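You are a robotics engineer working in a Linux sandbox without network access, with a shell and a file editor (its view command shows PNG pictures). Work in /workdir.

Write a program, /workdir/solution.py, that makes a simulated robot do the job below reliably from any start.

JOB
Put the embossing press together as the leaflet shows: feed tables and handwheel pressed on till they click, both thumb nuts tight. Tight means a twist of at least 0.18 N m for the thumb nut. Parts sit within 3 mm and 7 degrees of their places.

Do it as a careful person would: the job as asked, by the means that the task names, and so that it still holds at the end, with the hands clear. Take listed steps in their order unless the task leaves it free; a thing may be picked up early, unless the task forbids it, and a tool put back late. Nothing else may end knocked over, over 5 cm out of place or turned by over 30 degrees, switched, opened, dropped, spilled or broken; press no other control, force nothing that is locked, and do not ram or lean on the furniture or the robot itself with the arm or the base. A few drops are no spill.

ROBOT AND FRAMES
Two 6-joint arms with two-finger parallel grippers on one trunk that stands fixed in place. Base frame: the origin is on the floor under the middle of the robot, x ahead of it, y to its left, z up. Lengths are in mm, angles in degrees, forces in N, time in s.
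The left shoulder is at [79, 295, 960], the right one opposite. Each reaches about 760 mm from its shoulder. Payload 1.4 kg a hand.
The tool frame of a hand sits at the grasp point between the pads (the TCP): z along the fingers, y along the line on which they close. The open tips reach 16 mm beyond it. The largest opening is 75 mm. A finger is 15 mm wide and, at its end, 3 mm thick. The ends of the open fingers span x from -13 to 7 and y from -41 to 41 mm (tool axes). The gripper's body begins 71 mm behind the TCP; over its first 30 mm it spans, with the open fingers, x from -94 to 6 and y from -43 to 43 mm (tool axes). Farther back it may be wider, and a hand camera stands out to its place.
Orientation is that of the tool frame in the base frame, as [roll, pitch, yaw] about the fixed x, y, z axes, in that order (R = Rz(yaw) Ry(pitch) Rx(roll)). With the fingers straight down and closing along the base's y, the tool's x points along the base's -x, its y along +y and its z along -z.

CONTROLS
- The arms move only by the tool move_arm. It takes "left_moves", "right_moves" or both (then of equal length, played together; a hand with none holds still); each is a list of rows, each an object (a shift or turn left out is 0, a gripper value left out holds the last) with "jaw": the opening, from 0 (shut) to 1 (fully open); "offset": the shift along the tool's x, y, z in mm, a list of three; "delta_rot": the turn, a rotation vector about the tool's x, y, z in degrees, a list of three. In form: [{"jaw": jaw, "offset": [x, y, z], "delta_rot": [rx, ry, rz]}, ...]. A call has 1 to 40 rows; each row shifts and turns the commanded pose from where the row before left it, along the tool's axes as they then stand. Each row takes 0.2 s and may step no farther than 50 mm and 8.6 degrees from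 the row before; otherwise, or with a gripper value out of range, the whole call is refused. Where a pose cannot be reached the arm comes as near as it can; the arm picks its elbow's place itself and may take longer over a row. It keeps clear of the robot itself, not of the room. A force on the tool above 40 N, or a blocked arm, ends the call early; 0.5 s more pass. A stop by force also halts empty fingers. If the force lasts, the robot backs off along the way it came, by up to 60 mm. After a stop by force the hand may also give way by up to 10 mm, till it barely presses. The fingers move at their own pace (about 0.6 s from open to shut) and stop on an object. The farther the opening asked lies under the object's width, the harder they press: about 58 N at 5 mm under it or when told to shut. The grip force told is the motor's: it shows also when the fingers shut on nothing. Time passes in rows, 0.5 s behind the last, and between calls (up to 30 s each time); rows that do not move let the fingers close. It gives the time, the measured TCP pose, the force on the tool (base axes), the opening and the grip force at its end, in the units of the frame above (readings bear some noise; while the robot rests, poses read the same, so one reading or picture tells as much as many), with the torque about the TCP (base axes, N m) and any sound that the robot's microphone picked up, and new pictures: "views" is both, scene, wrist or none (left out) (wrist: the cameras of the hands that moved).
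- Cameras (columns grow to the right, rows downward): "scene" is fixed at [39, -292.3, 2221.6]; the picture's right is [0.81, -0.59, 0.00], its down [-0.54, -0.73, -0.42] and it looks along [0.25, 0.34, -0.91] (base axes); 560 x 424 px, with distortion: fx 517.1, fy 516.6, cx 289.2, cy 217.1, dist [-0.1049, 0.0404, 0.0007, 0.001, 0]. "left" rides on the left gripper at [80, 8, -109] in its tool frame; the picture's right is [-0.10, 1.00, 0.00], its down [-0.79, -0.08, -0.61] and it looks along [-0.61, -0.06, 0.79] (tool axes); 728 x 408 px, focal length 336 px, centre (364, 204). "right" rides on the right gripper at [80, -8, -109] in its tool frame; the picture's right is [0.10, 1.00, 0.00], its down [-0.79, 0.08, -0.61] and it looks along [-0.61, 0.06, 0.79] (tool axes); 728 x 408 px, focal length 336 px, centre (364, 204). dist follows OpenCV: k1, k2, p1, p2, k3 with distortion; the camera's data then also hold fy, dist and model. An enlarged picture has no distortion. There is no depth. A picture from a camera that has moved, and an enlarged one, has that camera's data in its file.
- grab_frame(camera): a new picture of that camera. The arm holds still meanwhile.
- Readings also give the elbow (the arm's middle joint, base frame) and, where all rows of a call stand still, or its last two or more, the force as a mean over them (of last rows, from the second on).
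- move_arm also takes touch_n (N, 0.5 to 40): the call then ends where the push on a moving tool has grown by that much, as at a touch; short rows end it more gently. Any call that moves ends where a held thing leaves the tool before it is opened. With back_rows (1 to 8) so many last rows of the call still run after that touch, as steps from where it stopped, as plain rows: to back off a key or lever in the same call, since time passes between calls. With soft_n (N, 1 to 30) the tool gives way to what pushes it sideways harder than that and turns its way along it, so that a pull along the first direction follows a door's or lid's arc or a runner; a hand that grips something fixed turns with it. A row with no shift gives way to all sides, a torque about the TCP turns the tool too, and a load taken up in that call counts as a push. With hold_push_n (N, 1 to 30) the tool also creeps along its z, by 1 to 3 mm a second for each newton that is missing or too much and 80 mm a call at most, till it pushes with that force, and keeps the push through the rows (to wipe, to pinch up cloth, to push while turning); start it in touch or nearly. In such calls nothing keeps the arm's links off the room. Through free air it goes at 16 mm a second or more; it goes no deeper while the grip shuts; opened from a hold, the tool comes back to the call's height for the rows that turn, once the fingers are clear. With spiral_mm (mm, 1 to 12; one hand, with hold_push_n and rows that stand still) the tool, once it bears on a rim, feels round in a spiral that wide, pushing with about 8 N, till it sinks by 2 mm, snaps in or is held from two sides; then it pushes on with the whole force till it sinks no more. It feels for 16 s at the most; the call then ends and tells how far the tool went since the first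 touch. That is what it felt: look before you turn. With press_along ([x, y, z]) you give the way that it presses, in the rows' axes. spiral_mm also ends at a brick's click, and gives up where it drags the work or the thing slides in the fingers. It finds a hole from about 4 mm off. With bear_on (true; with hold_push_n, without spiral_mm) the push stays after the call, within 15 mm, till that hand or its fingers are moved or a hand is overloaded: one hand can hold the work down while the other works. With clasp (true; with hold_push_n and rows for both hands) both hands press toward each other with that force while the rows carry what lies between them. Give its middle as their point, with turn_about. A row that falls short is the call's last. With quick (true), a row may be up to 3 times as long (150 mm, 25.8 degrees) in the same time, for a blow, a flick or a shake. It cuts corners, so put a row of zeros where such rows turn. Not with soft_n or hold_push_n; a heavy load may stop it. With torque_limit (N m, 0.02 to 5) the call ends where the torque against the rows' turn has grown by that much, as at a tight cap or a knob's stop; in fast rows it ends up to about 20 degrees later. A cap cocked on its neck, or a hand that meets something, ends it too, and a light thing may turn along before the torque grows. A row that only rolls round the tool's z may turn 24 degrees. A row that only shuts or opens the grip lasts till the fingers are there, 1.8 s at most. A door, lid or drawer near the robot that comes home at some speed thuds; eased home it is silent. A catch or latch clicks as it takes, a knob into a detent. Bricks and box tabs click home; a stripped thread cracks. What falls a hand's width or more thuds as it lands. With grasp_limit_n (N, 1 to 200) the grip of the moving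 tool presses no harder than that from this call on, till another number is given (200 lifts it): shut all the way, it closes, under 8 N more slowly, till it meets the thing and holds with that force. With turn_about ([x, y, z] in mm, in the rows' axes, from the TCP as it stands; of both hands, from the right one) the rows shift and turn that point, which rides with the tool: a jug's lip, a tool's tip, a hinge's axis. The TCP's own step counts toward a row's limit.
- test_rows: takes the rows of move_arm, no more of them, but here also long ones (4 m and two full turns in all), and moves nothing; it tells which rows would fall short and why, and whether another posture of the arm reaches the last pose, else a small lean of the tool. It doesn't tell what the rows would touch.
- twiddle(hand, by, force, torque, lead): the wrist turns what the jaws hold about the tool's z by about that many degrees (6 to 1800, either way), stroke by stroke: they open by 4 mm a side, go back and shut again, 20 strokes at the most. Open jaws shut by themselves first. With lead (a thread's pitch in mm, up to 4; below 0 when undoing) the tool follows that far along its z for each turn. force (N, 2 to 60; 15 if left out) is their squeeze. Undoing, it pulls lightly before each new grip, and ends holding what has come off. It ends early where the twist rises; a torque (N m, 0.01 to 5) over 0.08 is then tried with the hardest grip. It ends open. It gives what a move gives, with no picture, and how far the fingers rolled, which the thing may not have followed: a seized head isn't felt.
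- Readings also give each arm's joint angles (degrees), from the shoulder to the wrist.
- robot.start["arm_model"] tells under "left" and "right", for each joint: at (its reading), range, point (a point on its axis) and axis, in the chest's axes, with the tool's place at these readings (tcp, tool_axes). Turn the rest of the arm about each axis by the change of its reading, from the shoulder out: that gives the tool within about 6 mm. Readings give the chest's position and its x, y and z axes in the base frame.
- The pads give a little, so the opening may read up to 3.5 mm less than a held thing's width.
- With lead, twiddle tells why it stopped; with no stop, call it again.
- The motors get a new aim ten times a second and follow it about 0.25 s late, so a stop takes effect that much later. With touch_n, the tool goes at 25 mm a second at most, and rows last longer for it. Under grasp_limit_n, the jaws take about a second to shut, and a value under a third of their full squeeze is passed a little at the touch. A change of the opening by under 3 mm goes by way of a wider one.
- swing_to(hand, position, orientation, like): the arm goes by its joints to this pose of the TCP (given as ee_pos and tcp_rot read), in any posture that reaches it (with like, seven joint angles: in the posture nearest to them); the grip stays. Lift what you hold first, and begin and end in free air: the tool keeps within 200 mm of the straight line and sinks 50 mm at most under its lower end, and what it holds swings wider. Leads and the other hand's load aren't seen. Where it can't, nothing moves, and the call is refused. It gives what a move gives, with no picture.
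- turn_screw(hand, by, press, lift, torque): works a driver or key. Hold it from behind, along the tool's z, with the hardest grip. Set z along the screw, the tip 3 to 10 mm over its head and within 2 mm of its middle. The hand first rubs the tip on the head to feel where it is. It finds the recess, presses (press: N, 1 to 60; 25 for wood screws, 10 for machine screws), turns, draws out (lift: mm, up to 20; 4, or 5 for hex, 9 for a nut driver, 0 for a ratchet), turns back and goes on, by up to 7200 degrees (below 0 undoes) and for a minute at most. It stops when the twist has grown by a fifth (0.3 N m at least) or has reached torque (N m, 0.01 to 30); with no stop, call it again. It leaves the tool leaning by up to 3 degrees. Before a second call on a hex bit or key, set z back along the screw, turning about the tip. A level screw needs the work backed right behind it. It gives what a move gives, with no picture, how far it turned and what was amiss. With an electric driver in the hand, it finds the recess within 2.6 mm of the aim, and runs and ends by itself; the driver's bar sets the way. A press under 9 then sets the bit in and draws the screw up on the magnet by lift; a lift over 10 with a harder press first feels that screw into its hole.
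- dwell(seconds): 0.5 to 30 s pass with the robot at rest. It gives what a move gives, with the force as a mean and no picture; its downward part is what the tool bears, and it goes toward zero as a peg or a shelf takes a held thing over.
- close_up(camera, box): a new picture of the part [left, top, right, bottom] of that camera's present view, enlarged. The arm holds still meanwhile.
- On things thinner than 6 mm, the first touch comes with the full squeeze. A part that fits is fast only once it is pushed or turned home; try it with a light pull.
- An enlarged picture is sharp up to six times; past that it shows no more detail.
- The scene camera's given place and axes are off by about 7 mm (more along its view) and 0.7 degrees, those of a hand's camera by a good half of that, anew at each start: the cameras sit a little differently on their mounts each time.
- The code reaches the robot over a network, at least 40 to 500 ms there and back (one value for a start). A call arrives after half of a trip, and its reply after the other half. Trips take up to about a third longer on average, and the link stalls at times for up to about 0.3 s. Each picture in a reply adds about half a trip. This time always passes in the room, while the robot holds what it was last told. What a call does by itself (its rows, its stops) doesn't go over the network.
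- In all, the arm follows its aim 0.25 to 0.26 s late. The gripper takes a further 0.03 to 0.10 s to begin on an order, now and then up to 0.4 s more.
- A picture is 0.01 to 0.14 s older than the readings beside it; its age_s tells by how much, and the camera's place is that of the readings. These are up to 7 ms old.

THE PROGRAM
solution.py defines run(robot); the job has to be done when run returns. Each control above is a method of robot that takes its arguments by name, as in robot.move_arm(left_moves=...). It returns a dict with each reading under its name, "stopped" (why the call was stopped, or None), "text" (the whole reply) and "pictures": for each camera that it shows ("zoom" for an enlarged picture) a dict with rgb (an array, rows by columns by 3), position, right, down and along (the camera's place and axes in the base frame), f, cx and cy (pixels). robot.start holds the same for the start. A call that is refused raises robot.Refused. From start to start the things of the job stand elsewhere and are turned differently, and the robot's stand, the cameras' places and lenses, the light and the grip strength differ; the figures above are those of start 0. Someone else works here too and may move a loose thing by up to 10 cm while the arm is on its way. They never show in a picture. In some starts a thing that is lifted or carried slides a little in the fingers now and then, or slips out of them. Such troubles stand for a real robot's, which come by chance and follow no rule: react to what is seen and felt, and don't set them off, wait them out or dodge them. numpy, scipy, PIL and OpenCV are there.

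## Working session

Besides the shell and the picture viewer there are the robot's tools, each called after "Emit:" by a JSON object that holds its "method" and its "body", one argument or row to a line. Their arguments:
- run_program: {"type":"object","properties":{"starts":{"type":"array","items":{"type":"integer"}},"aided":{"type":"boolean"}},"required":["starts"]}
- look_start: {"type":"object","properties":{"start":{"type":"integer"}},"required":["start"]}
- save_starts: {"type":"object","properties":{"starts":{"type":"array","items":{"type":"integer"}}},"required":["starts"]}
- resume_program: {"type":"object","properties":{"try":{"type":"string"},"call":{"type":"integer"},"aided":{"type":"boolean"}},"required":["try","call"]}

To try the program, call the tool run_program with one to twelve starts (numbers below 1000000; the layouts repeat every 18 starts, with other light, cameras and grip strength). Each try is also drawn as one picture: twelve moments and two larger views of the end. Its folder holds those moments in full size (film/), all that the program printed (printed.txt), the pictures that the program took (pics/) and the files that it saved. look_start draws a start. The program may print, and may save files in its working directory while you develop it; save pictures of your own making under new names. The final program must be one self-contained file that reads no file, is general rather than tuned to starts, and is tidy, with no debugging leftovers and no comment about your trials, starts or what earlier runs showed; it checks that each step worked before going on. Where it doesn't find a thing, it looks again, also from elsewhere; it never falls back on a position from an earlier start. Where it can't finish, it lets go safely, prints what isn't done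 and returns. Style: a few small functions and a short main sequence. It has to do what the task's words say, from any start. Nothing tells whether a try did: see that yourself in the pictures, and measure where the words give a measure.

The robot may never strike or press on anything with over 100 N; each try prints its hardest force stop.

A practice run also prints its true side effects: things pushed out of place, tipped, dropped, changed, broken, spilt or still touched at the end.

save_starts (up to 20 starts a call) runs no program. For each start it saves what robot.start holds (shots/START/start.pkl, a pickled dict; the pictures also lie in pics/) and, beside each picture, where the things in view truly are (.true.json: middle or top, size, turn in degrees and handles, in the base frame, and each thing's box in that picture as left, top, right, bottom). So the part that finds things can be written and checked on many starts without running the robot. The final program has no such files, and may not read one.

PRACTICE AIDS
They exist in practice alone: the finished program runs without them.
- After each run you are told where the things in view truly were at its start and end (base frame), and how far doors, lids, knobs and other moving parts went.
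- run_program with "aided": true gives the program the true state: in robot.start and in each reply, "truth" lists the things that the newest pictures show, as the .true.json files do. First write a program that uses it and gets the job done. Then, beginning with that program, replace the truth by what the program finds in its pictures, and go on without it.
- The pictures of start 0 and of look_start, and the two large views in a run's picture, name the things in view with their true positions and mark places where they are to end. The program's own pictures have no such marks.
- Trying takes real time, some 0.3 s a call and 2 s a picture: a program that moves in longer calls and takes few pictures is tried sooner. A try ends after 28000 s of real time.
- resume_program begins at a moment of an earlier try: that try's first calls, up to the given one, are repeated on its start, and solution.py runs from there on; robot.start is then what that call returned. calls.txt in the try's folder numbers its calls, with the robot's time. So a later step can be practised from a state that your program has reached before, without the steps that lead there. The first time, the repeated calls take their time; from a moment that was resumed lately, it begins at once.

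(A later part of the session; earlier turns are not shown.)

View /workdir/runs/002_start1/pics/000_scene.png

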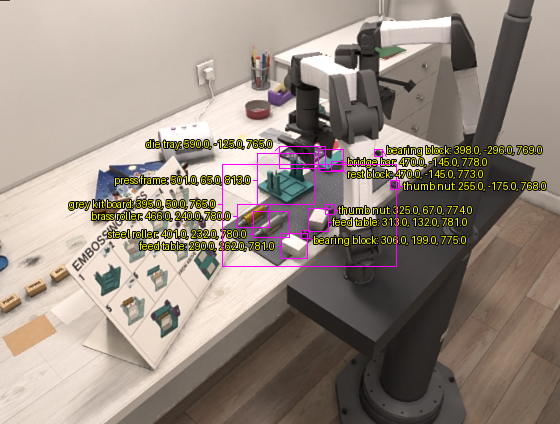

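```bash
cd /workdir; mkdir -p dev; cat > dev/ov.py <<'E'
import pickle,json,numpy as np,cv2
for s in range(18):
    d=pickle.load(open(f'shots/{s}/start.pkl','rb'))
    T={}
    for c in ['scene','left','right']:
        for t in json.load(open(f'shots/{s}/pics/000_{c}.true.json'))['things']:
            T[(t['name'],tuple(t['centre']))]=t
    p=d['pictures']['scene']
    print('=====',s,p['position'],p['along'],p['f'],p['rgb'].shape,d['pictures']['left']['f'],d['pictures']['left']['rgb'].shape,d['left_ee_pos'],d['right_ee_pos'],d['chest position'])
    for k in sorted(T):
        t=T[k]
        if t['name'] in('card blank','cutting plate','die tray'):continue
        print('  ',t['name'],t['centre'],t['size'],t['yaw'],t['tilt'],t['foot_top_z'],{a:b for a,b in t.items() if a not in('name','centre','size','yaw','tilt','foot_top_z','box')} or '')
for c in ['scene','left','right']:
  for g in range(2):
    ims=[cv2.resize(pickle.load(open(f'shots/{s}/start.pkl','rb'))['pictures'][c]['rgb'],(560,424) if c=='scene' else (640,360)) for s in range(9*g,9*g+9)]
    cv2.imwrite(f'dev/all_{c}{g}.png',np.vstack([np.hstack(ims[i*3:i*3+3]) for i in range(3)])[:,:,::-1])
E
python3 dev/ov.py
```

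```text
===== 0 [  39.  -292.3 2221.6] [ 0.2468  0.3373 -0.9085] 517.1 (424, 560, 3) 335.6 (408, 728, 3) [327.1, 219.7, 993.4] [295.9, -406.8, 991.3] [-0.2, 0.1, 960.0]
   bearing block [398.0, -209.0, 769.0] [21.0, 20.0, 19.0] 89.0 0 [760.0, 779.0] 
   bearing block [546.0, 13.0, 775.0] [21.0, 20.0, 19.0] 162.0 0 [766.0, 785.0] 
   brass roller [516.0, 290.0, 780.0] [28.0, 28.0, 124.0] 180.0 90 [766.0, 794.0] 
   bridge bar [520.0, -95.0, 778.0] [128.0, 44.0, 20.0] -90.0 0 [768.0, 788.0] 
   feed table [315.0, 322.0, 779.0] [58.0, 40.0, 31.0] 96.0 10 [760.0, 797.0] 
   feed table [375.0, 133.0, 781.0] [58.0, 40.0, 31.0] -96.0 0 [766.0, 797.0] 
   grey kit board [445.0, 100.0, 765.0] [570.0, 220.0, 11.0] -90.0 0 [760.0, 771.0] 
   handwheel [441.0, -145.0, 790.0] [48.0, 48.0, 18.0] 180.0 90 [765.0, 815.0] 
   press frame [480.0, 100.0, 814.0] [124.0, 132.0, 97.0] -90.0 0 [766.0, 863.0] 
   rest block [520.0, -95.0, 773.0] [64.0, 36.0, 14.0] -90.0 0 [766.0, 780.0] 
   steel roller [451.0, 282.0, 780.0] [28.0, 28.0, 140.0] 180.0 90 [766.0, 794.0] 
   thumb nut [402.0, -53.0, 774.0] [28.0, 27.0, 16.0] -73.0 0 [766.0, 782.0] 
   thumb nut [517.0, -195.0, 770.0] [28.0, 27.0, 16.0] -1.0 30 [755.0, 786.0] 
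===== 1 [-381.  1028.7 1709.3] [ 0.5208 -0.571  -0.6346] 517.1 (424, 560, 3) 335.6 (408, 728, 3) [302.2, 142.6, 994.5] [308.0, -129.4, 994.1] [-0.1, -0.0, 960.0]
   bearing block [306.0, 199.0, 775.0] [21.0, 20.0, 19.0] 133.0 0 [766.0, 785.0] 
   bearing block [398.0, -296.0, 769.0] [21.0, 20.0, 19.0] -171.0 0 [760.0, 779.0] 
   brass roller [466.0, 240.0, 780.0] [28.0, 28.0, 124.0] 180.0 90 [765.0, 794.0] 
   bridge bar [470.0, -145.0, 778.0] [128.0, 44.0, 20.0] -90.0 0 [768.0, 788.0] 
   feed table [290.0, 262.0, 781.0] [58.0, 40.0, 31.0] 4.0 0 [766.0, 797.0] 
   feed table [313.0, 132.0, 781.0] [58.0, 40.0, 31.0] 111.0 0 [766.0, 797.0] 
   grey kit board [395.0, 50.0, 765.0] [570.0, 220.0, 11.0] -90.0 0 [760.0, 771.0] 
   handwheel [391.0, -195.0, 790.0] [48.0, 48.0, 18.0] 180.0 90 [765.0, 815.0] 
   press frame [501.0, 65.0, 813.0] [124.0, 132.0, 97.0] 87.0 2 [761.0, 864.0] 
   rest block [470.0, -145.0, 773.0] [64.0, 36.0, 14.0] -90.0 0 [766.0, 780.0] 
   steel roller [401.0, 232.0, 780.0] [28.0, 28.0, 140.0] 180.0 90 [766.0, 794.0] 
   tag die [562.0, -99.0, 764.0] [33.0, 49.0, 1.0] -98.0 0 [764.0, 765.0] 
   thumb nut [255.0, -175.0, 768.0] [28.0, 27.0, 16.0] -112.0 0 [760.0, 776.0] 
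   thumb nut [325.0, 67.0, 774.0] [28.0, 27.0, 16.0] -22.0 0 [766.0, 782.0] 
   tree die [567.0, -153.0, 764.0] [48.0, 47.0, 1.0] -84.0 0 [764.0, 765.0] 
===== 2 [ 321.3 -690.5 1640.7] [ 0.1666  0.6437 -0.747 ] 403.3 (424, 560, 3) 335.6 (408, 728, 3) [284.7, 432.1, 991.7] [236.0, -487.4, 1019.5] [-0.0, 0.1, 960.0]
   bearing block [456.0, -292.0, 775.0] [21.0, 20.0, 19.0] -98.0 0 [766.0, 785.0] 
   bearing block [465.0, -356.0, 771.0] [21.0, 20.0, 19.0] -97.0 90 [760.0, 781.0] 
   brass roller [616.0, 140.0, 780.0] [28.0, 28.0, 124.0] 180.0 90 [766.0, 794.0] 
   bridge bar [589.0, -368.0, 770.0] [128.0, 44.0, 20.0] 157.0 0 [760.0, 780.0] 
   feed table [419.0, -148.0, 779.0] [58.0, 40.0, 31.0] 101.0 9 [760.0, 798.0] 
   feed table [469.0, 210.0, 781.0] [58.0, 40.0, 31.0] -162.0 0 [766.0, 797.0] 
   handwheel [541.0, -295.0, 790.0] [48.0, 48.0, 18.0] 180.0 90 [765.0, 815.0] 
   press frame [590.0, -46.0, 814.0] [124.0, 132.0, 97.0] -112.0 0 [766.0, 863.0] 
   press leaflet [580.0, 490.0, 893.0] [420.0, 193.0, 265.0] -68.0 0 [760.0, 1025.0] 
   steel roller [551.0, 132.0, 780.0] [28.0, 28.0, 140.0] 180.0 90 [766.0, 794.0] 
   thumb nut [415.0, 53.0, 768.0] [28.0, 27.0, 16.0] -160.0 0 [760.0, 776.0] 
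   thumb nut [598.0, -177.0, 774.0] [28.0, 27.0, 16.0] 55.0 0 [766.0, 782.0] 
===== 3 [ 229.5 -605.6 1712.1] [ 0.1693  0.536  -0.8271] 459.1 (424, 560, 3) 335.6 (408, 728, 3) [285.2, 428.4, 992.3] [235.2, -492.4, 1024.8] [-0.0, -0.1, 960.0]
   bearing block [405.0, -380.0, 769.0] [21.0, 20.0, 19.0] 170.0 0 [760.0, 779.0] 
   bearing block [552.0, -349.0, 770.0] [21.0, 20.0, 19.0] -113.0 30 [757.0, 783.0] 
   brass roller [566.0, 140.0, 780.0] [28.0, 28.0, 124.0] 180.0 90 [765.0, 794.0] 
   bridge bar [570.0, -245.0, 778.0] [128.0, 44.0, 20.0] -90.0 0 [768.0, 788.0] 
   feed table [395.0, -69.0, 781.0] [58.0, 40.0, 31.0] 174.0 0 [766.0, 797.0] 
   feed table [408.0, 102.0, 781.0] [58.0, 40.0, 31.0] 43.0 0 [766.0, 797.0] 
   handwheel [491.0, -295.0, 790.0] [48.0, 48.0, 18.0] 180.0 90 [765.0, 815.0] 
   press frame [573.0, -43.0, 813.0] [124.0, 132.0, 97.0] 3.0 2 [763.0, 864.0] 
   press leaflet [530.0, 490.0, 893.0] [420.0, 193.0, 265.0] -68.0 0 [760.0, 1025.0] 
   steel roller [501.0, 132.0, 780.0] [28.0, 28.0, 140.0] 180.0 90 [766.0, 794.0] 
   thumb nut [369.0, -318.0, 768.0] [28.0, 27.0, 16.0] -130.0 0 [760.0, 776.0] 
   thumb nut [601.0, -150.0, 774.0] [28.0, 27.0, 16.0] 162.0 0 [766.0, 782.0] 
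===== 4 [ -277.6 -1521.8  1377.3] [ 0.3563  0.8824 -0.3072] 517.1 (424, 560, 3) 335.6 (408, 728, 3) [288.4, 420.1, 991.8] [330.0, -216.0, 994.4] [0.1, -0.0, 960.0]
   bearing block [262.0, -205.0, 769.0] [21.0, 20.0, 19.0] -72.0 0 [760.0, 779.0] 
   bearing block [306.0, -392.0, 769.0] [21.0, 20.0, 19.0] 157.0 0 [760.0, 779.0] 
   brass roller [466.0, 140.0, 780.0] [28.0, 28.0, 124.0] 180.0 90 [765.0, 794.0] 
   bridge bar [470.0, -245.0, 778.0] [128.0, 44.0, 20.0] -90.0 0 [768.0, 788.0] 
   feed table [273.0, -75.0, 780.0] [58.0, 40.0, 31.0] -51.0 8 [760.0, 800.0] 
   feed table [295.0, 158.0, 781.0] [58.0, 40.0, 31.0] 92.0 0 [766.0, 797.0] 
   grey kit board [395.0, -50.0, 765.0] [570.0, 220.0, 11.0] -90.0 0 [760.0, 771.0] 
   handwheel [391.0, -295.0, 790.0] [48.0, 48.0, 18.0] 180.0 90 [765.0, 815.0] 
   press frame [445.0, -24.0, 814.0] [124.0, 132.0, 97.0] -177.0 0 [766.0, 863.0] 
   press leaflet [430.0, 490.0, 893.0] [420.0, 193.0, 265.0] -68.0 0 [760.0, 1025.0] 
   rest block [470.0, -245.0, 773.0] [64.0, 36.0, 14.0] -90.0 0 [766.0, 780.0] 
   steel roller [401.0, 132.0, 780.0] [28.0, 28.0, 140.0] 180.0 90 [766.0, 794.0] 
   tag die [562.0, -199.0, 764.0] [33.0, 49.0, 1.0] -98.0 0 [764.0, 765.0] 
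   thumb nut [266.0, -269.0, 768.0] [28.0, 27.0, 16.0] -98.0 0 [760.0, 776.0] 
   thumb nut [401.0, -414.0, 768.0] [28.0, 27.0, 16.0] -96.0 0 [760.0, 776.0] 
   tree die [567.0, -253.0, 764.0] [48.0, 47.0, 1.0] -84.0 0 [764.0, 765.0] 
===== 5 [-111.7  132.7 1894.6] [ 0.386   0.1119 -0.9157] 496.8 (424, 560, 3) 335.6 (408, 728, 3) [317.4, 274.8, 993.8] [294.1, -414.3, 1011.6] [-0.1, 0.1, 960.0]
   bearing block [269.0, -161.0, 769.0] [21.0, 20.0, 19.0] -74.0 0 [760.0, 779.0] 
   bearing block [412.0, -37.0, 775.0] [21.0, 20.0, 19.0] -171.0 0 [766.0, 785.0] 
   brass roller [466.0, 240.0, 780.0] [28.0, 28.0, 124.0] 180.0 90 [765.0, 794.0] 
   bridge bar [470.0, -145.0, 778.0] [128.0, 44.0, 20.0] -90.0 0 [768.0, 788.0] 
   feed table [275.0, 156.0, 780.0] [58.0, 40.0, 31.0] -163.0 9 [760.0, 800.0] 
   feed table [298.0, 307.0, 781.0] [58.0, 40.0, 31.0] -39.0 0 [766.0, 797.0] 
   grey kit board [395.0, 50.0, 765.0] [570.0, 220.0, 11.0] -90.0 0 [760.0, 771.0] 
   handwheel [391.0, -195.0, 790.0] [48.0, 48.0, 18.0] 180.0 90 [765.0, 815.0] 
   press frame [407.0, 69.0, 814.0] [124.0, 132.0, 97.0] 80.0 0 [766.0, 863.0] 
   press leaflet [430.0, 590.0, 893.0] [420.0, 193.0, 265.0] -68.0 0 [760.0, 1025.0] 
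   steel roller [401.0, 232.0, 780.0] [28.0, 28.0, 140.0] 180.0 90 [766.0, 794.0] 
   thumb nut [262.0, -37.0, 768.0] [28.0, 27.0, 16.0] -3.0 0 [760.0, 776.0] 
   thumb nut [350.0, -86.0, 774.0] [28.0, 27.0, 16.0] 19.0 0 [766.0, 782.0] 
===== 6 [-322.4  621.9 1576.1] [ 0.6527 -0.3153 -0.6889] 491.7 (424, 560, 3) 335.6 (408, 728, 3) [289.1, 168.6, 1020.6] [262.7, -76.9, 993.8] [0.1, -0.0, 959.9]
   bearing block [255.0, -1.0, 769.0] [21.0, 20.0, 19.0] -173.0 0 [760.0, 779.0] 
   bearing block [325.0, 103.0, 775.0] [21.0, 20.0, 19.0] 132.0 0 [766.0, 785.0] 
   brass roller [466.0, 240.0, 780.0] [28.0, 28.0, 124.0] -180.0 90 [765.0, 794.0] 
   bridge bar [470.0, -145.0, 778.0] [128.0, 44.0, 20.0] -90.0 0 [768.0, 788.0] 
   feed table [275.0, -80.0, 780.0] [58.0, 40.0, 31.0] -92.0 13 [760.0, 799.0] 
   feed table [295.0, 212.0, 781.0] [58.0, 40.0, 31.0] -74.0 0 [766.0, 797.0] 
   grey kit board [395.0, 50.0, 765.0] [570.0, 220.0, 11.0] -90.0 0 [760.0, 771.0] 
   handwheel [391.0, -195.0, 790.0] [48.0, 48.0, 18.0] 180.0 90 [765.0, 815.0] 
   press frame [465.0, 30.0, 814.0] [124.0, 132.0, 97.0] 51.0 0 [766.0, 863.0] 
   rest block [470.0, -145.0, 773.0] [64.0, 36.0, 14.0] -90.0 0 [766.0, 780.0] 
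   steel roller [401.0, 232.0, 780.0] [28.0, 28.0, 140.0] 180.0 90 [766.0, 794.0] 
   tag die [562.0, -99.0, 764.0] [33.0, 49.0, 1.0] -98.0 0 [764.0, 765.0] 
   thumb nut [324.0, -190.0, 774.0] [28.0, 27.0, 16.0] 113.0 0 [766.0, 782.0] 
   thumb nut [392.0, -304.0, 768.0] [28.0, 27.0, 16.0] 84.0 0 [760.0, 776.0] 
   tree die [567.0, -153.0, 764.0] [48.0, 47.0, 1.0] -84.0 0 [764.0, 765.0] 
===== 7 [-627.1  648.1 1797.2] [ 0.7273 -0.2387 -0.6434] 517.1 (424, 560, 3) 335.6 (408, 728, 3) [317.9, 232.8, 993.7] [289.3, -421.8, 993.0] [-0.0, -0.1, 960.0]
   bearing block [392.0, 102.0, 775.0] [21.0, 20.0, 19.0] 63.0 0 [766.0, 785.0] 
   bearing block [541.0, -194.0, 770.0] [21.0, 20.0, 19.0] 14.0 17 [758.0, 782.0] 
   brass roller [516.0, 290.0, 780.0] [28.0, 28.0, 124.0] -180.0 90 [765.0, 794.0] 
   bridge bar [520.0, -95.0, 778.0] [128.0, 44.0, 20.0] -90.0 0 [768.0, 788.0] 
   feed table [324.0, 123.0, 780.0] [58.0, 40.0, 31.0] 34.0 8 [760.0, 800.0] 
   feed table [345.0, 246.0, 781.0] [58.0, 40.0, 31.0] -129.0 0 [766.0, 797.0] 
   grey kit board [445.0, 100.0, 765.0] [570.0, 220.0, 11.0] -90.0 0 [760.0, 771.0] 
   handwheel [441.0, -145.0, 790.0] [48.0, 48.0, 18.0] 180.0 90 [765.0, 815.0] 
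   press frame [562.0, 147.0, 812.0] [124.0, 132.0, 97.0] -95.0 3 [760.0, 865.0] 
   rest block [520.0, -95.0, 773.0] [64.0, 36.0, 14.0] -90.0 0 [766.0, 780.0] 
   steel roller [451.0, 282.0, 780.0] [28.0, 28.0, 140.0] 180.0 90 [766.0, 794.0] 
   thumb nut [326.0, -163.0, 769.0] [28.0, 27.0, 16.0] 162.0 8 [759.0, 779.0] 
   thumb nut [451.0, 176.0, 774.0] [28.0, 27.0, 16.0] 86.0 0 [766.0, 782.0] 
===== 8 [-434.8  813.7 1930.7] [ 0.5428 -0.4107 -0.7326] 517.1 (424, 560, 3) 335.6 (408, 728, 3) [332.3, 211.9, 995.0] [310.1, -120.8, 994.7] [-0.0, 0.1, 960.0]
   bearing block [259.0, -26.0, 769.0] [21.0, 20.0, 19.0] 88.0 0 [760.0, 779.0] 
   bearing block [272.0, -148.0, 770.0] [21.0, 20.0, 19.0] 67.0 30 [757.0, 783.0] 
   brass roller [466.0, 240.0, 780.0] [28.0, 28.0, 124.0] 180.0 90 [766.0, 794.0] 
   bridge bar [435.0, -291.0, 770.0] [128.0, 44.0, 20.0] -161.0 0 [760.0, 780.0] 
   feed table [274.0, 75.0, 780.0] [58.0, 40.0, 31.0] 26.0 8 [760.0, 800.0] 
   feed table [294.0, 320.0, 781.0] [58.0, 40.0, 31.0] 3.0 0 [766.0, 797.0] 
   grey kit board [395.0, 50.0, 765.0] [570.0, 220.0, 11.0] -90.0 0 [760.0, 771.0] 
   handwheel [391.0, -195.0, 790.0] [48.0, 48.0, 18.0] 180.0 90 [765.0, 815.0] 
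   press frame [449.0, 24.0, 814.0] [124.0, 132.0, 97.0] -18.0 0 [766.0, 863.0] 
   rest block [470.0, -145.0, 773.0] [64.0, 36.0, 14.0] -90.0 0 [766.0, 780.0] 
   steel roller [401.0, 232.0, 780.0] [28.0, 28.0, 140.0] 180.0 90 [766.0, 794.0] 
   tag die [562.0, -99.0, 764.0] [33.0, 49.0, 1.0] -98.0 0 [764.0, 765.0] 
   thumb nut [317.0, -234.0, 774.0] [28.0, 27.0, 16.0] 58.0 0 [766.0, 782.0] 
   thumb nut [345.0, -104.0, 774.0] [28.0, 27.0, 16.0] 109.0 0 [766.0, 782.0] 
   tree die [567.0, -153.0, 764.0] [48.0, 47.0, 1.0] -84.0 0 [764.0, 765.0] 
===== 9 [  14.4 -750.1 1214.3] [ 0.4898  0.771  -0.407 ] 462.1 (424, 560, 3) 335.6 (408, 728, 3) [295.3, 415.5, 991.3] [315.2, -236.1, 1020.3] [-0.0, 0.0, 960.2]
   bearing block [320.0, -345.0, 769.0] [21.0, 20.0, 19.0] 62.0 0 [760.0, 779.0] 
   bearing block [383.0, -221.0, 775.0] [21.0, 20.0, 19.0] 89.0 0 [766.0, 785.0] 
   brass roller [516.0, 90.0, 780.0] [28.0, 28.0, 124.0] 180.0 90 [765.0, 794.0] 
   bridge bar [520.0, -295.0, 778.0] [128.0, 44.0, 20.0] -90.0 0 [768.0, 788.0] 
   feed table [377.0, 135.0, 781.0] [58.0, 40.0, 31.0] -93.0 0 [766.0, 797.0] 
   feed table [417.0, -148.0, 781.0] [58.0, 40.0, 31.0] -119.0 0 [766.0, 797.0] 
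   grey kit board [445.0, -100.0, 765.0] [570.0, 220.0, 11.0] -90.0 0 [760.0, 771.0] 
   handwheel [441.0, -345.0, 790.0] [48.0, 48.0, 18.0] 180.0 90 [765.0, 815.0] 
   press frame [530.0, -112.0, 813.0] [124.0, 132.0, 97.0] -177.0 2 [763.0, 864.0] 
   press leaflet [480.0, 440.0, 893.0] [420.0, 193.0, 265.0] -68.0 0 [760.0, 1025.0] 
   rest block [520.0, -295.0, 773.0] [64.0, 36.0, 14.0] -90.0 0 [766.0, 780.0] 
   steel roller [451.0, 82.0, 780.0] [28.0, 28.0, 140.0] 180.0 90 [766.0, 794.0] 
   tag die [612.0, -249.0, 764.0] [33.0, 49.0, 1.0] -98.0 0 [764.0, 765.0] 
   thumb nut [329.0, -87.0, 772.0] [28.0, 27.0, 16.0] -119.0 40 [753.0, 790.0] 
   thumb nut [340.0, -238.0, 774.0] [28.0, 27.0, 16.0] 74.0 0 [766.0, 782.0] 
   tree die [617.0, -303.0, 764.0] [48.0, 47.0, 1.0] -84.0 0 [764.0, 765.0] 
===== 10 [ -53.8  -87.  2190.6] [ 0.3161  0.2223 -0.9223] 517.1 (424, 560, 3) 335.6 (408, 728, 3) [293.4, 258.6, 993.1] [271.5, -13.7, 995.3] [-0.1, 0.0, 959.9]
   bearing block [307.0, 150.0, 769.0] [21.0, 20.0, 19.0] 62.0 0 [760.0, 779.0] 
   bearing block [311.0, 56.0, 769.0] [21.0, 20.0, 19.0] 165.0 0 [760.0, 779.0] 
   brass roller [516.0, 290.0, 780.0] [28.0, 28.0, 124.0] -180.0 90 [765.0, 794.0] 
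   bridge bar [520.0, -95.0, 778.0] [128.0, 44.0, 20.0] -90.0 0 [768.0, 788.0] 
   feed table [318.0, 224.0, 779.0] [58.0, 40.0, 31.0] -99.0 9 [760.0, 798.0] 
   feed table [357.0, 343.0, 781.0] [58.0, 40.0, 31.0] -57.0 0 [766.0, 797.0] 
   grey kit board [445.0, 100.0, 765.0] [570.0, 220.0, 11.0] -90.0 0 [760.0, 771.0] 
   handwheel [441.0, -145.0, 790.0] [48.0, 48.0, 18.0] 180.0 90 [765.0, 815.0] 
   press frame [514.0, 89.0, 814.0] [124.0, 132.0, 97.0] 47.0 0 [766.0, 863.0] 
   rest block [520.0, -95.0, 773.0] [64.0, 36.0, 14.0] -90.0 0 [766.0, 780.0] 
   steel roller [451.0, 282.0, 780.0] [28.0, 28.0, 140.0] 180.0 90 [766.0, 794.0] 
   tag die [612.0, -49.0, 764.0] [33.0, 49.0, 1.0] -98.0 0 [764.0, 765.0] 
   thumb nut [389.0, -192.0, 771.0] [28.0, 27.0, 16.0] 68.0 36 [754.0, 788.0] 
   thumb nut [490.0, -241.0, 768.0] [28.0, 27.0, 16.0] -78.0 0 [760.0, 776.0] 
   tree die [617.0, -103.0, 764.0] [48.0, 47.0, 1.0] -84.0 0 [764.0, 765.0] 
===== 11 [-191.9  849.7 1492.2] [ 0.5303 -0.5506 -0.6447] 517.1 (424, 560, 3) 335.6 (408, 728, 3) [294.0, 159.1, 994.2] [265.5, -60.1, 995.2] [0.0, 0.1, 960.0]
   bearing block [343.0, -177.0, 775.0] [21.0, 20.0, 19.0] 61.0 0 [766.0, 785.0] 
   bearing block [542.0, 135.0, 775.0] [21.0, 20.0, 19.0] 3.0 0 [766.0, 785.0] 
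   brass roller [516.0, 240.0, 780.0] [28.0, 28.0, 124.0] 180.0 90 [766.0, 794.0] 
   bridge bar [402.0, -321.0, 770.0] [128.0, 44.0, 20.0] 146.0 0 [760.0, 780.0] 
   feed table [324.0, 186.0, 780.0] [58.0, 40.0, 31.0] 43.0 8 [760.0, 800.0] 
   feed table [377.0, 285.0, 781.0] [58.0, 40.0, 31.0] -93.0 0 [766.0, 797.0] 
   grey kit board [445.0, 50.0, 765.0] [570.0, 220.0, 11.0] -90.0 0 [760.0, 771.0] 
   handwheel [441.0, -195.0, 790.0] [48.0, 48.0, 18.0] 180.0 90 [765.0, 815.0] 
   press frame [389.0, 58.0, 814.0] [124.0, 132.0, 97.0] -90.0 0 [766.0, 863.0] 
   rest block [520.0, -145.0, 773.0] [64.0, 36.0, 14.0] -90.0 0 [766.0, 780.0] 
   steel roller [451.0, 232.0, 780.0] [28.0, 28.0, 140.0] 180.0 90 [766.0, 794.0] 
   tag die [612.0, -99.0, 764.0] [33.0, 49.0, 1.0] -98.0 0 [764.0, 765.0] 
   thumb nut [387.0, -103.0, 774.0] [28.0, 27.0, 16.0] -32.0 0 [766.0, 782.0] 
   thumb nut [519.0, 61.0, 774.0] [28.0, 27.0, 16.0] 18.0 0 [766.0, 782.0] 
   tree die [617.0, -153.0, 764.0] [48.0, 47.0, 1.0] -84.0 0 [764.0, 765.0] 
===== 12 [-423.9  478.5 1616.7] [ 0.7145 -0.2284 -0.6613] 492.5 (424, 560, 3) 335.6 (408, 728, 3) [287.0, 171.8, 993.1] [261.6, -81.8, 992.8] [0.3, 0.1, 960.0]
   bearing block [224.0, -40.0, 770.0] [21.0, 20.0, 19.0] -100.0 13 [759.0, 782.0] 
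   bearing block [398.0, -98.0, 775.0] [21.0, 20.0, 19.0] -174.0 0 [766.0, 785.0] 
   brass roller [416.0, 190.0, 780.0] [28.0, 28.0, 124.0] 180.0 90 [766.0, 794.0] 
   bridge bar [420.0, -195.0, 778.0] [128.0, 44.0, 20.0] -90.0 0 [768.0, 788.0] 
   feed table [222.0, 217.0, 780.0] [58.0, 40.0, 31.0] -177.0 9 [760.0, 800.0] 
   feed table [262.0, 38.0, 781.0] [58.0, 40.0, 31.0] 121.0 0 [766.0, 797.0] 
   grey kit board [345.0, 0.0, 765.0] [570.0, 220.0, 11.0] -90.0 0 [760.0, 771.0] 
   handwheel [341.0, -245.0, 790.0] [48.0, 48.0, 18.0] 180.0 90 [765.0, 815.0] 
   press frame [380.0, 0.0, 814.0] [124.0, 132.0, 97.0] -90.0 0 [766.0, 863.0] 
   rest block [420.0, -195.0, 773.0] [64.0, 36.0, 14.0] -90.0 0 [766.0, 780.0] 
   steel roller [351.0, 182.0, 780.0] [28.0, 28.0, 140.0] 180.0 90 [766.0, 794.0] 
   tag die [512.0, -149.0, 764.0] [33.0, 49.0, 1.0] -98.0 0 [764.0, 765.0] 
   thumb nut [226.0, -174.0, 770.0] [28.0, 27.0, 16.0] 59.0 31 [754.0, 787.0] 
   thumb nut [286.0, -198.0, 774.0] [28.0, 27.0, 16.0] 142.0 0 [766.0, 782.0] 
   tree die [517.0, -203.0, 764.0] [48.0, 47.0, 1.0] -84.0 0 [764.0, 765.0] 
===== 13 [  48.4 -840.3 1221.3] [ 0.3745  0.8598 -0.3471] 517.1 (424, 560, 3) 335.6 (408, 728, 3) [250.3, 109.2, 1025.8] [261.2, -466.7, 992.8] [-0.2, -0.1, 960.1]
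   bearing block [306.0, 51.0, 769.0] [21.0, 20.0, 19.0] -28.0 0 [760.0, 779.0] 
   bearing block [359.0, -22.0, 775.0] [21.0, 20.0, 19.0] 107.0 0 [766.0, 785.0] 
   brass roller [516.0, 190.0, 780.0] [28.0, 28.0, 124.0] 180.0 90 [765.0, 794.0] 
   bridge bar [520.0, -195.0, 778.0] [128.0, 44.0, 20.0] -90.0 0 [768.0, 788.0] 
   feed table [374.0, -81.0, 781.0] [58.0, 40.0, 31.0] -100.0 0 [766.0, 797.0] 
   feed table [385.0, 110.0, 781.0] [58.0, 40.0, 31.0] -51.0 0 [766.0, 797.0] 
   grey kit board [445.0, 0.0, 765.0] [570.0, 220.0, 11.0] -90.0 0 [760.0, 771.0] 
   handwheel [441.0, -245.0, 790.0] [48.0, 48.0, 18.0] 180.0 90 [765.0, 815.0] 
   press frame [519.0, -1.0, 814.0] [124.0, 132.0, 97.0] -69.0 0 [766.0, 863.0] 
   rest block [520.0, -195.0, 773.0] [64.0, 36.0, 14.0] -90.0 0 [766.0, 780.0] 
   steel roller [451.0, 182.0, 780.0] [28.0, 28.0, 140.0] 180.0 90 [766.0, 794.0] 
   thumb nut [328.0, -247.0, 771.0] [28.0, 27.0, 16.0] 43.0 32 [754.0, 788.0] 
   thumb nut [417.0, -188.0, 774.0] [28.0, 27.0, 16.0] 12.0 0 [766.0, 782.0] 
===== 14 [-401.7  648.8 1944.8] [ 0.488  -0.346  -0.8013] 517.1 (424, 560, 3) 335.6 (408, 728, 3) [261.8, 80.6, 994.0] [305.2, -137.5, 994.6] [0.0, -0.1, 960.0]
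   bearing block [286.0, -11.0, 775.0] [21.0, 20.0, 19.0] 13.0 0 [766.0, 785.0] 
   bearing block [463.0, -160.0, 772.0] [21.0, 20.0, 19.0] -8.0 36 [758.0, 786.0] 
   brass roller [416.0, 140.0, 780.0] [28.0, 28.0, 124.0] 180.0 90 [765.0, 794.0] 
   bridge bar [237.0, -335.0, 770.0] [128.0, 44.0, 20.0] 100.0 0 [760.0, 780.0] 
   feed table [238.0, -6.0, 781.0] [58.0, 40.0, 31.0] 94.0 0 [766.0, 797.0] 
   feed table [277.0, 185.0, 781.0] [58.0, 40.0, 31.0] -93.0 0 [766.0, 797.0] 
   grey kit board [345.0, -50.0, 765.0] [570.0, 220.0, 11.0] -90.0 0 [760.0, 771.0] 
   handwheel [341.0, -295.0, 790.0] [48.0, 48.0, 18.0] 180.0 90 [765.0, 815.0] 
   press frame [437.0, -38.0, 813.0] [124.0, 132.0, 97.0] 166.0 2 [762.0, 865.0] 
   rest block [420.0, -245.0, 773.0] [64.0, 36.0, 14.0] -90.0 0 [766.0, 780.0] 
   steel roller [351.0, 132.0, 780.0] [28.0, 28.0, 140.0] 180.0 90 [766.0, 794.0] 
   tag die [512.0, -199.0, 764.0] [33.0, 49.0, 1.0] -98.0 0 [764.0, 765.0] 
   thumb nut [238.0, -124.0, 774.0] [28.0, 27.0, 16.0] -107.0 0 [766.0, 782.0] 
   thumb nut [448.0, -319.0, 774.0] [28.0, 27.0, 16.0] -51.0 0 [766.0, 782.0] 
   tree die [517.0, -253.0, 764.0] [48.0, 47.0, 1.0] -84.0 0 [764.0, 765.0] 
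===== 15 [  35.6 -342.3 2147.9] [ 0.2543  0.2722 -0.928 ] 517.1 (424, 560, 3) 335.6 (408, 728, 3) [263.8, 69.6, 994.7] [330.6, -273.5, 1015.1] [-0.1, -0.0, 960.0]
   bearing block [358.0, -158.0, 775.0] [21.0, 20.0, 19.0] -71.0 0 [766.0, 785.0] 
   bearing block [399.0, -396.0, 772.0] [21.0, 20.0, 19.0] 65.0 40 [757.0, 786.0] 
   brass roller [516.0, 90.0, 780.0] [28.0, 28.0, 124.0] -180.0 90 [765.0, 794.0] 
   bridge bar [520.0, -295.0, 778.0] [128.0, 44.0, 20.0] -90.0 0 [768.0, 788.0] 
   feed table [327.0, 113.0, 780.0] [58.0, 40.0, 31.0] -175.0 10 [760.0, 801.0] 
   feed table [353.0, -60.0, 781.0] [58.0, 40.0, 31.0] 141.0 0 [766.0, 797.0] 
   grey kit board [445.0, -100.0, 765.0] [570.0, 220.0, 11.0] -90.0 0 [760.0, 771.0] 
   handwheel [441.0, -345.0, 790.0] [48.0, 48.0, 18.0] 180.0 90 [765.0, 815.0] 
   press frame [528.0, -113.0, 813.0] [124.0, 132.0, 97.0] 175.0 2 [763.0, 864.0] 
   rest block [520.0, -295.0, 773.0] [64.0, 36.0, 14.0] -90.0 0 [766.0, 780.0] 
   steel roller [451.0, 82.0, 780.0] [28.0, 28.0, 140.0] 180.0 90 [766.0, 794.0] 
   tag die [612.0, -249.0, 764.0] [33.0, 49.0, 1.0] -98.0 0 [764.0, 765.0] 
   thumb nut [328.0, -280.0, 771.0] [28.0, 27.0, 16.0] -138.0 32 [754.0, 788.0] 
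   thumb nut [373.0, -339.0, 774.0] [28.0, 27.0, 16.0] -96.0 0 [766.0, 782.0] 
   tree die [617.0, -303.0, 764.0] [48.0, 47.0, 1.0] -84.0 0 [764.0, 765.0] 
===== 16 [ 140.6 -104.8 1908.5] [ 0.2208  0.17   -0.9604] 394.9 (424, 560, 3) 335.6 (408, 728, 3) [309.5, 245.7, 993.3] [287.9, -425.5, 994.7] [-0.0, 0.1, 960.1]
   bearing block [454.0, -179.0, 775.0] [21.0, 20.0, 19.0] 173.0 0 [766.0, 785.0] 
   bearing block [619.0, -38.0, 775.0] [21.0, 20.0, 19.0] 6.0 0 [766.0, 785.0] 
   brass roller [616.0, 240.0, 780.0] [28.0, 28.0, 124.0] 180.0 90 [766.0, 794.0] 
   bridge bar [620.0, -145.0, 778.0] [128.0, 44.0, 20.0] -90.0 0 [768.0, 788.0] 
   feed table [413.0, 206.0, 775.0] [58.0, 40.0, 31.0] -89.0 0 [760.0, 791.0] 
   feed table [418.0, 291.0, 779.0] [58.0, 40.0, 31.0] 83.0 9 [760.0, 798.0] 
   grey kit board [545.0, 50.0, 765.0] [570.0, 220.0, 11.0] -90.0 0 [760.0, 771.0] 
   handwheel [541.0, -195.0, 790.0] [48.0, 48.0, 18.0] 180.0 90 [765.0, 815.0] 
   press frame [505.0, 60.0, 814.0] [124.0, 132.0, 97.0] -52.0 0 [766.0, 863.0] 
   steel roller [551.0, 232.0, 780.0] [28.0, 28.0, 140.0] 180.0 90 [766.0, 794.0] 
   thumb nut [510.0, -84.0, 774.0] [28.0, 27.0, 16.0] -32.0 0 [766.0, 782.0] 
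   thumb nut [564.0, -327.0, 768.0] [28.0, 27.0, 16.0] -149.0 0 [760.0, 776.0] 
===== 17 [  14.2  -26.7 1478.1] [ 0.405  -0.1793 -0.8966] 235.5 (424, 560, 3) 335.6 (408, 728, 3) [304.4, 134.8, 993.4] [294.5, -157.6, 993.2] [0.0, 0.0, 960.1]
   bearing block [488.0, 43.0, 775.0] [21.0, 20.0, 19.0] -104.0 0 [766.0, 785.0] 
   bearing block [494.0, -351.0, 770.0] [21.0, 20.0, 19.0] -179.0 30 [757.0, 783.0] 
   brass roller [466.0, 140.0, 780.0] [28.0, 28.0, 124.0] 180.0 90 [765.0, 794.0] 
   bridge bar [419.0, -414.0, 770.0] [128.0, 44.0, 20.0] 92.0 0 [760.0, 780.0] 
   feed table [303.0, 19.0, 781.0] [58.0, 40.0, 31.0] 141.0 0 [766.0, 797.0] 
   feed table [311.0, 170.0, 781.0] [58.0, 40.0, 31.0] 147.0 0 [766.0, 797.0] 
   grey kit board [395.0, -50.0, 765.0] [570.0, 220.0, 11.0] -90.0 0 [760.0, 771.0] 
   handwheel [391.0, -295.0, 790.0] [48.0, 48.0, 18.0] 180.0 90 [765.0, 815.0] 
   press frame [430.0, -50.0, 814.0] [124.0, 132.0, 97.0] -90.0 0 [766.0, 863.0] 
   rest block [470.0, -245.0, 773.0] [64.0, 36.0, 14.0] -90.0 0 [766.0, 780.0] 
   steel roller [401.0, 132.0, 780.0] [28.0, 28.0, 140.0] 180.0 90 [766.0, 794.0] 
   tag die [562.0, -199.0, 764.0] [33.0, 49.0, 1.0] -98.0 0 [764.0, 765.0] 
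   thumb nut [276.0, -210.0, 769.0] [28.0, 27.0, 16.0] -131.0 7 [758.0, 779.0] 
   thumb nut [305.0, -369.0, 768.0] [28.0, 27.0, 16.0] -156.0 0 [760.0, 776.0] 
   tree die [567.0, -253.0, 764.0] [48.0, 47.0, 1.0] -84.0 0 [764.0, 765.0] 
```

View /workdir/dev/all_scene0.png

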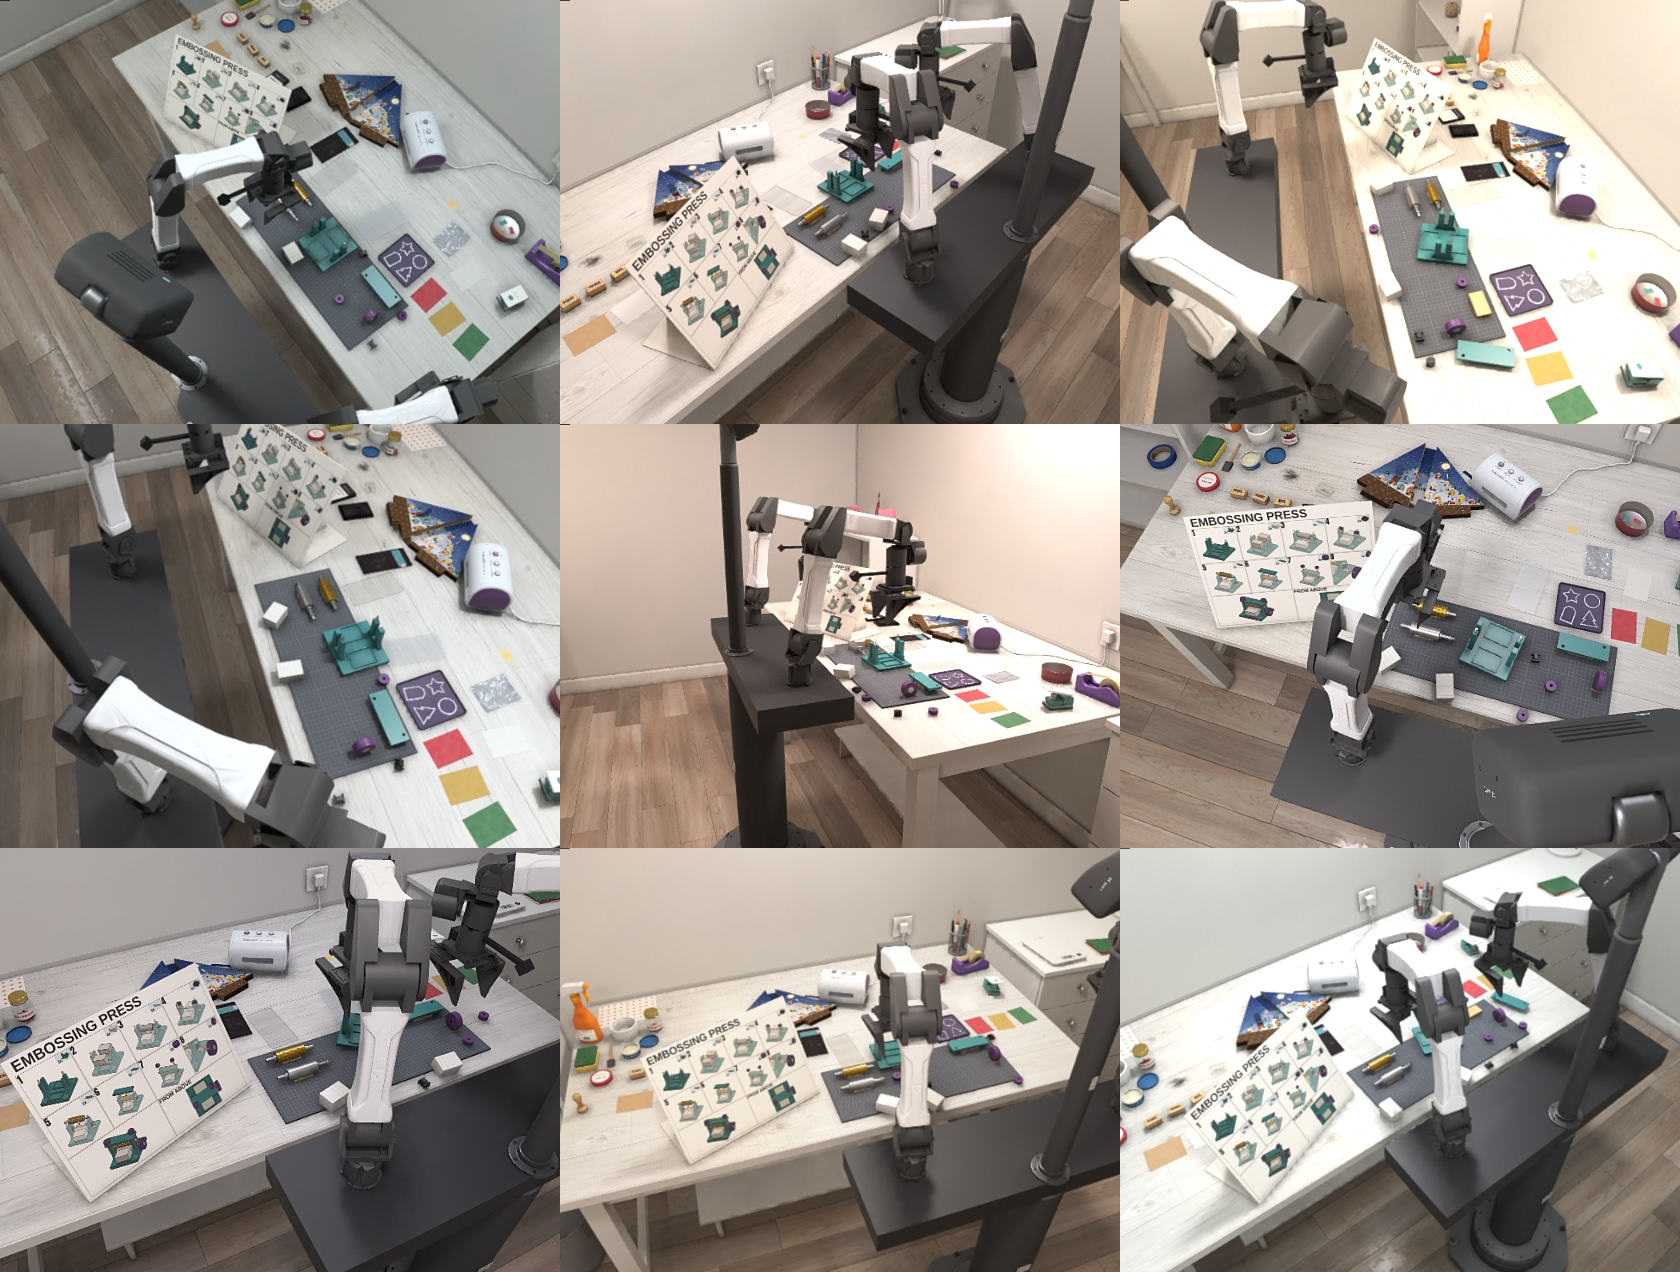

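```bash
cd /workdir; cat > dev/base.py <<'E'
import time, os, pickle
import numpy as np, cv2
from scipy.spatial.transform import Rotation as Rot
def R_of(rpy): return Rot.from_euler('xyz', rpy, degrees=True).as_matrix()
def rpy_of(R): return Rot.from_matrix(R).as_euler('xyz', degrees=True)
def Rz(a): return Rot.from_euler('z', a, degrees=True).as_matrix()
def Ry(a): return Rot.from_euler('y', a, degrees=True).as_matrix()
def Rx(a): return Rot.from_euler('x', a, degrees=True).as_matrix()
DOWN = np.diag([-1., 1., -1.])
class Arm:
    def __init__(s, robot, name):
        s.r, s.n = robot, name
        s.last = robot.start
        s.p = np.array(robot.start[name+'_ee_pos'], float); s.R = R_of(robot.start[name+'_tcp_rot'])
    def rows(s, p, R, jaw=None, step=45, astep=8):
        p = np.array(p, float)
        rv = Rot.from_matrix(s.R.T @ R).as_rotvec(degrees=True)
        n = max(1, int(np.ceil(max(np.linalg.norm(p-s.p)/step, np.linalg.norm(rv)/astep))))
        out = []
        d = (p-s.p)/n
        for i in range(n):
            row = {'offset': (s.R.T@d).tolist(), 'delta_rot': (rv/n).tolist()}
            if jaw is not None: row['jaw'] = jaw
            out.append(row)
            s.p = s.p + d; s.R = s.R @ Rot.from_rotvec(rv/n, degrees=True).as_matrix()
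        return out
    def go(s, p, R, jaw=None, step=45, astep=8, **kw):
        rows = s.rows(p, R, jaw, step, astep)
        s.last = s.r.move_arm(**{s.n+'_moves': rows}, **kw)
        return s.last
    def pos(s): return np.array(s.last[s.n+'_ee_pos'])
    def rot(s): return R_of(s.last[s.n+'_tcp_rot'])
E
cat dev/base.py > solution.py; cat >> solution.py <<'E'
def run(robot):
    print(os.getcwd(), os.listdir('.'), os.path.exists('/workdir/dev'), cv2.__version__)
    L = Arm(robot,'left')
    robot.close_up(camera='scene', box=[55,70,265,229])
    # leaflet centre 430,590,893, facing direction yaw -158
    n = np.array([np.cos(np.radians(22)), np.sin(np.radians(22)),0])
    r=L.go([330,450,1050], Rz(22)@DOWN, views='wrist'); print(r['text'])
    r=L.go([290,535,1030], Rz(22)@Ry(-15)@DOWN, views='wrist'); print(r['text'])
    r=L.go([240,515,1080], Rz(22)@Ry(15)@DOWN, views='both'); print(r['text'])
E
```

```text
(no output)
```

Emit:
{"method": "run_program", "body": {
  "starts": [5]
}}

```text
start 5: the program ran to its end; ended at 5 s after 4 calls; force stops 0; side effects: none; picture: runs/003_start5/film.png
truly, at the start (base frame, mm): press frame middle [407.0, 69.0, 814.0], turned 80.0 degrees; steel roller middle [401.0, 232.0, 780.0], turned 180.0 degrees; brass roller middle [466.0, 240.0, 780.0], turned 180.0 degrees; bearing block middle [269.0, -161.0, 769.0], turned -74.0 degrees; bearing block middle [412.0, -37.0, 775.0], turned -171.0 degrees; bridge bar middle [470.0, -145.0, 778.0], turned -90.0 degrees; feed table middle [298.0, 307.0, 781.0], turned -39.0 degrees; thumb nut middle [262.0, -37.0, 768.0], turned -3.0 degrees; feed table middle [275.0, 156.0, 780.0], turned -163.0 degrees; thumb nut middle [350.0, -86.0, 774.0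], turned 19.0 degrees; handwheel middle [391.0, -195.0, 790.0], turned 180.0 degrees; grey kit board middle [395.0, 50.0, 765.0], turned -90.0 degrees; press leaflet middle [430.0, 590.0, 893.0], turned -68.0 degrees; cutting plate middle [595.0, 231.0, 761.0], turned -85.0 degrees; card blank middle [580.0, -420.0, 760.0], turned -83.0 degrees; card blank middle [570.0, -330.0, 760.0], turned -93.0 degrees
truly, at the end (base frame, mm): press frame middle [407.0, 69.0, 814.0], turned 80.0 degrees; steel roller middle [401.0, 232.0, 780.0], turned 180.0 degrees; brass roller middle [466.0, 240.0, 780.0], turned 180.0 degrees; bearing block middle [269.0, -161.0, 769.0], turned -74.0 degrees; bearing block middle [412.0, -37.0, 775.0], turned -171.0 degrees; bridge bar middle [470.0, -145.0, 778.0], turned -90.0 degrees; feed table middle [298.0, 307.0, 781.0], turned -39.0 degrees; thumb nut middle [262.0, -37.0, 768.0], turned -3.0 degrees; feed table middle [275.0, 156.0, 780.0], turned -163.0 degrees; thumb nut middle [350.0, -86.0, 774.0], turned 19.0 degrees; handwheel middle [391.0, -195.0, 790.0], turned 180.0 degrees; press leaflet middle [430.0, 590.0, 893.0], turned -68.0 degrees; card blank middle [580.0, -420.0, 760.0], turned -83.0 degrees; card blank middle [570.0, -330.0, 760.0], turned -93.0 degrees; rest block middle [470.0, -145.0, 773.0], turned -90.0 degrees; card blank middle [575.0, -245.0, 760.0], turned -86.0 degrees
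 True 4.12.0
t: 1.8
left_ee_pos: [323.3, 392.5, 1028.8]
left_tcp_rot: [179.6, 0.6, -165.2]
left_force: [-3.5, -1.9, -3.6]
left_torque: [0.01, -0.02, 0.07]
left_grip_width: 74.9
left_grasp_force: 0.1
left_joint angles: [-18.5, 11.6, 0.0, 80.5, 87.2, 90.4, -3.8]
left_elbow: [129.4, 321.6, 1218.7]
left hand out of reach, approached as far as the arm can: row 4 (row 4: joint 4 at its end (1 is at the shoulder); short by 25.0 mm and 3.0 degrees)
right_ee_pos: [294.1, -414.3, 1011.6]
right_tcp_rot: [-179.2, -0.1, 179.6]
right_force: [0.9, 0.3, 0.3]
right_torque: [0.0, -0.01, -0.01]
right_grip_width: 74.9
right_grasp_force: 0.1
right_joint angles: [-22.0, 6.4, 0.0, 90.6, 82.8, 90.8, -21.6]
right_elbow: [105.1, -318.5, 1220.3]
left joints allow a turn about the tool's z of: [120.0, -130.0]
chest position: [-0.1, 0.1, 960.0]
chest axes: [[1.0, 0.0, 0.0], [0.0, 1.0, 0.0], [0.0, 0.0, 1.0]]
t: 3.2
left_ee_pos: [297.5, 482.2, 1009.1]
left_tcp_rot: [179.8, 14.5, -165.0]
left_force: [2.4, 1.0, 2.4]
left_torque: [-0.06, 0.09, 0.07]
left_grip_width: 74.9
left_grasp_force: 0.3
left_joint angles: [-37.3, 2.6, 0.0, 94.5, 69.4, 84.7, -21.7]
left_elbow: [86.4, 320.3, 1223.5]
right_ee_pos: [294.1, -414.3, 1011.6]
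right_tcp_rot: [-179.2, -0.1, 179.6]
right_force: [0.4, 0.3, 0.2]
right_torque: [-0.04, 0.04, 0.01]
right_grip_width: 74.9
right_grasp_force: 0.1
right_joint angles: [-22.0, 6.4, 0.0, 90.6, 82.8, 90.8, -21.6]
right_elbow: [105.1, -318.5, 1220.3]
left joints allow a turn about the tool's z of: [100.0, -150.0]
chest position: [-0.1, 0.1, 960.0]
chest axes: [[1.0, 0.0, 0.0], [0.0, 1.0, 0.0], [0.0, 0.0, 1.0]]
t: 4.7
left_ee_pos: [269.0, 473.8, 1031.5]
left_tcp_rot: [179.9, 0.7, -165.2]
left_force: [-2.6, -2.3, -2.7]
left_torque: [0.01, -0.03, -0.04]
left_grip_width: 74.9
left_grasp_force: 0.0
left_joint angles: [-36.4, 9.2, 0.0, 82.7, 87.3, 89.8, -21.6]
left_elbow: [106.9, 332.1, 1219.9]
left hand out of reach, approached as far as the arm can: row 3 (row 3: joint 4 at its end (1 is at the shoulder); short by 21.0 mm and 8.0 degrees)
right_ee_pos: [294.1, -414.3, 1011.6]
right_tcp_rot: [-179.2, -0.1, 179.6]
right_force: [0.2, 0.9, 0.4]
right_torque: [-0.03, 0.01, -0.01]
right_grip_width: 74.9
right_grasp_force: 0.1
right_joint angles: [-22.0, 6.4, 0.0, 90.6, 82.8, 90.8, -21.6]
right_elbow: [105.1, -318.5, 1220.3]
left joints allow a turn about the tool's z of: [100.0, -150.0]
chest position: [-0.1, 0.1, 960.0]
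chest axes: [[1.0, 0.0, 0.0], [0.0, 1.0, 0.0], [0.0, 0.0, 1.0]]
```

```bash
cd /workdir; ls -R runs/003_start5 | head -60; cat runs/003_start5/printed.txt | head -3; cat runs/003_start5/calls.txt; cat runs/003_start5/pics/*zoom.json
```

```text
runs/003_start5:
calls.txt
film
film.png
pics
printed.txt
solution.py

runs/003_start5/film:
00_0s.png
01_0s.png
02_0s.png
03_5s.png
04_5s.png
05_5s.png
06_5s.png
07_5s.png
08_5s.png
09_5s.png
10_5s.png
11_5s.png

runs/003_start5/pics:
000_left.json
000_left.png
000_right.json
000_right.png
000_scene.json
000_scene.png
001_zoom.json
001_zoom.png
002_left.json
002_left.png
003_left.json
003_left.png
004_left.json
004_left.png
004_scene.json
004_scene.png
/workdir/runs/003_start5 ['.link', 'solution.py', 'printed.txt', 'pics'] True 4.12.0
t: 1.8
left_ee_pos: [323.3, 392.5, 1028.8]
1 0.1 s close_up
2 1.8 s move_arm
3 3.2 s move_arm
4 4.7 s move_arm
{"position": [-111.7, 132.7, 1894.6], "right": [0.2784, -0.9605, 0.0], "down": [-0.8795, -0.255, -0.4019], "along": [0.386, 0.1119, -0.9157], "f": 1270.4, "cx": 620.4, "cy": 389.0, "age_s": 0.061}
```

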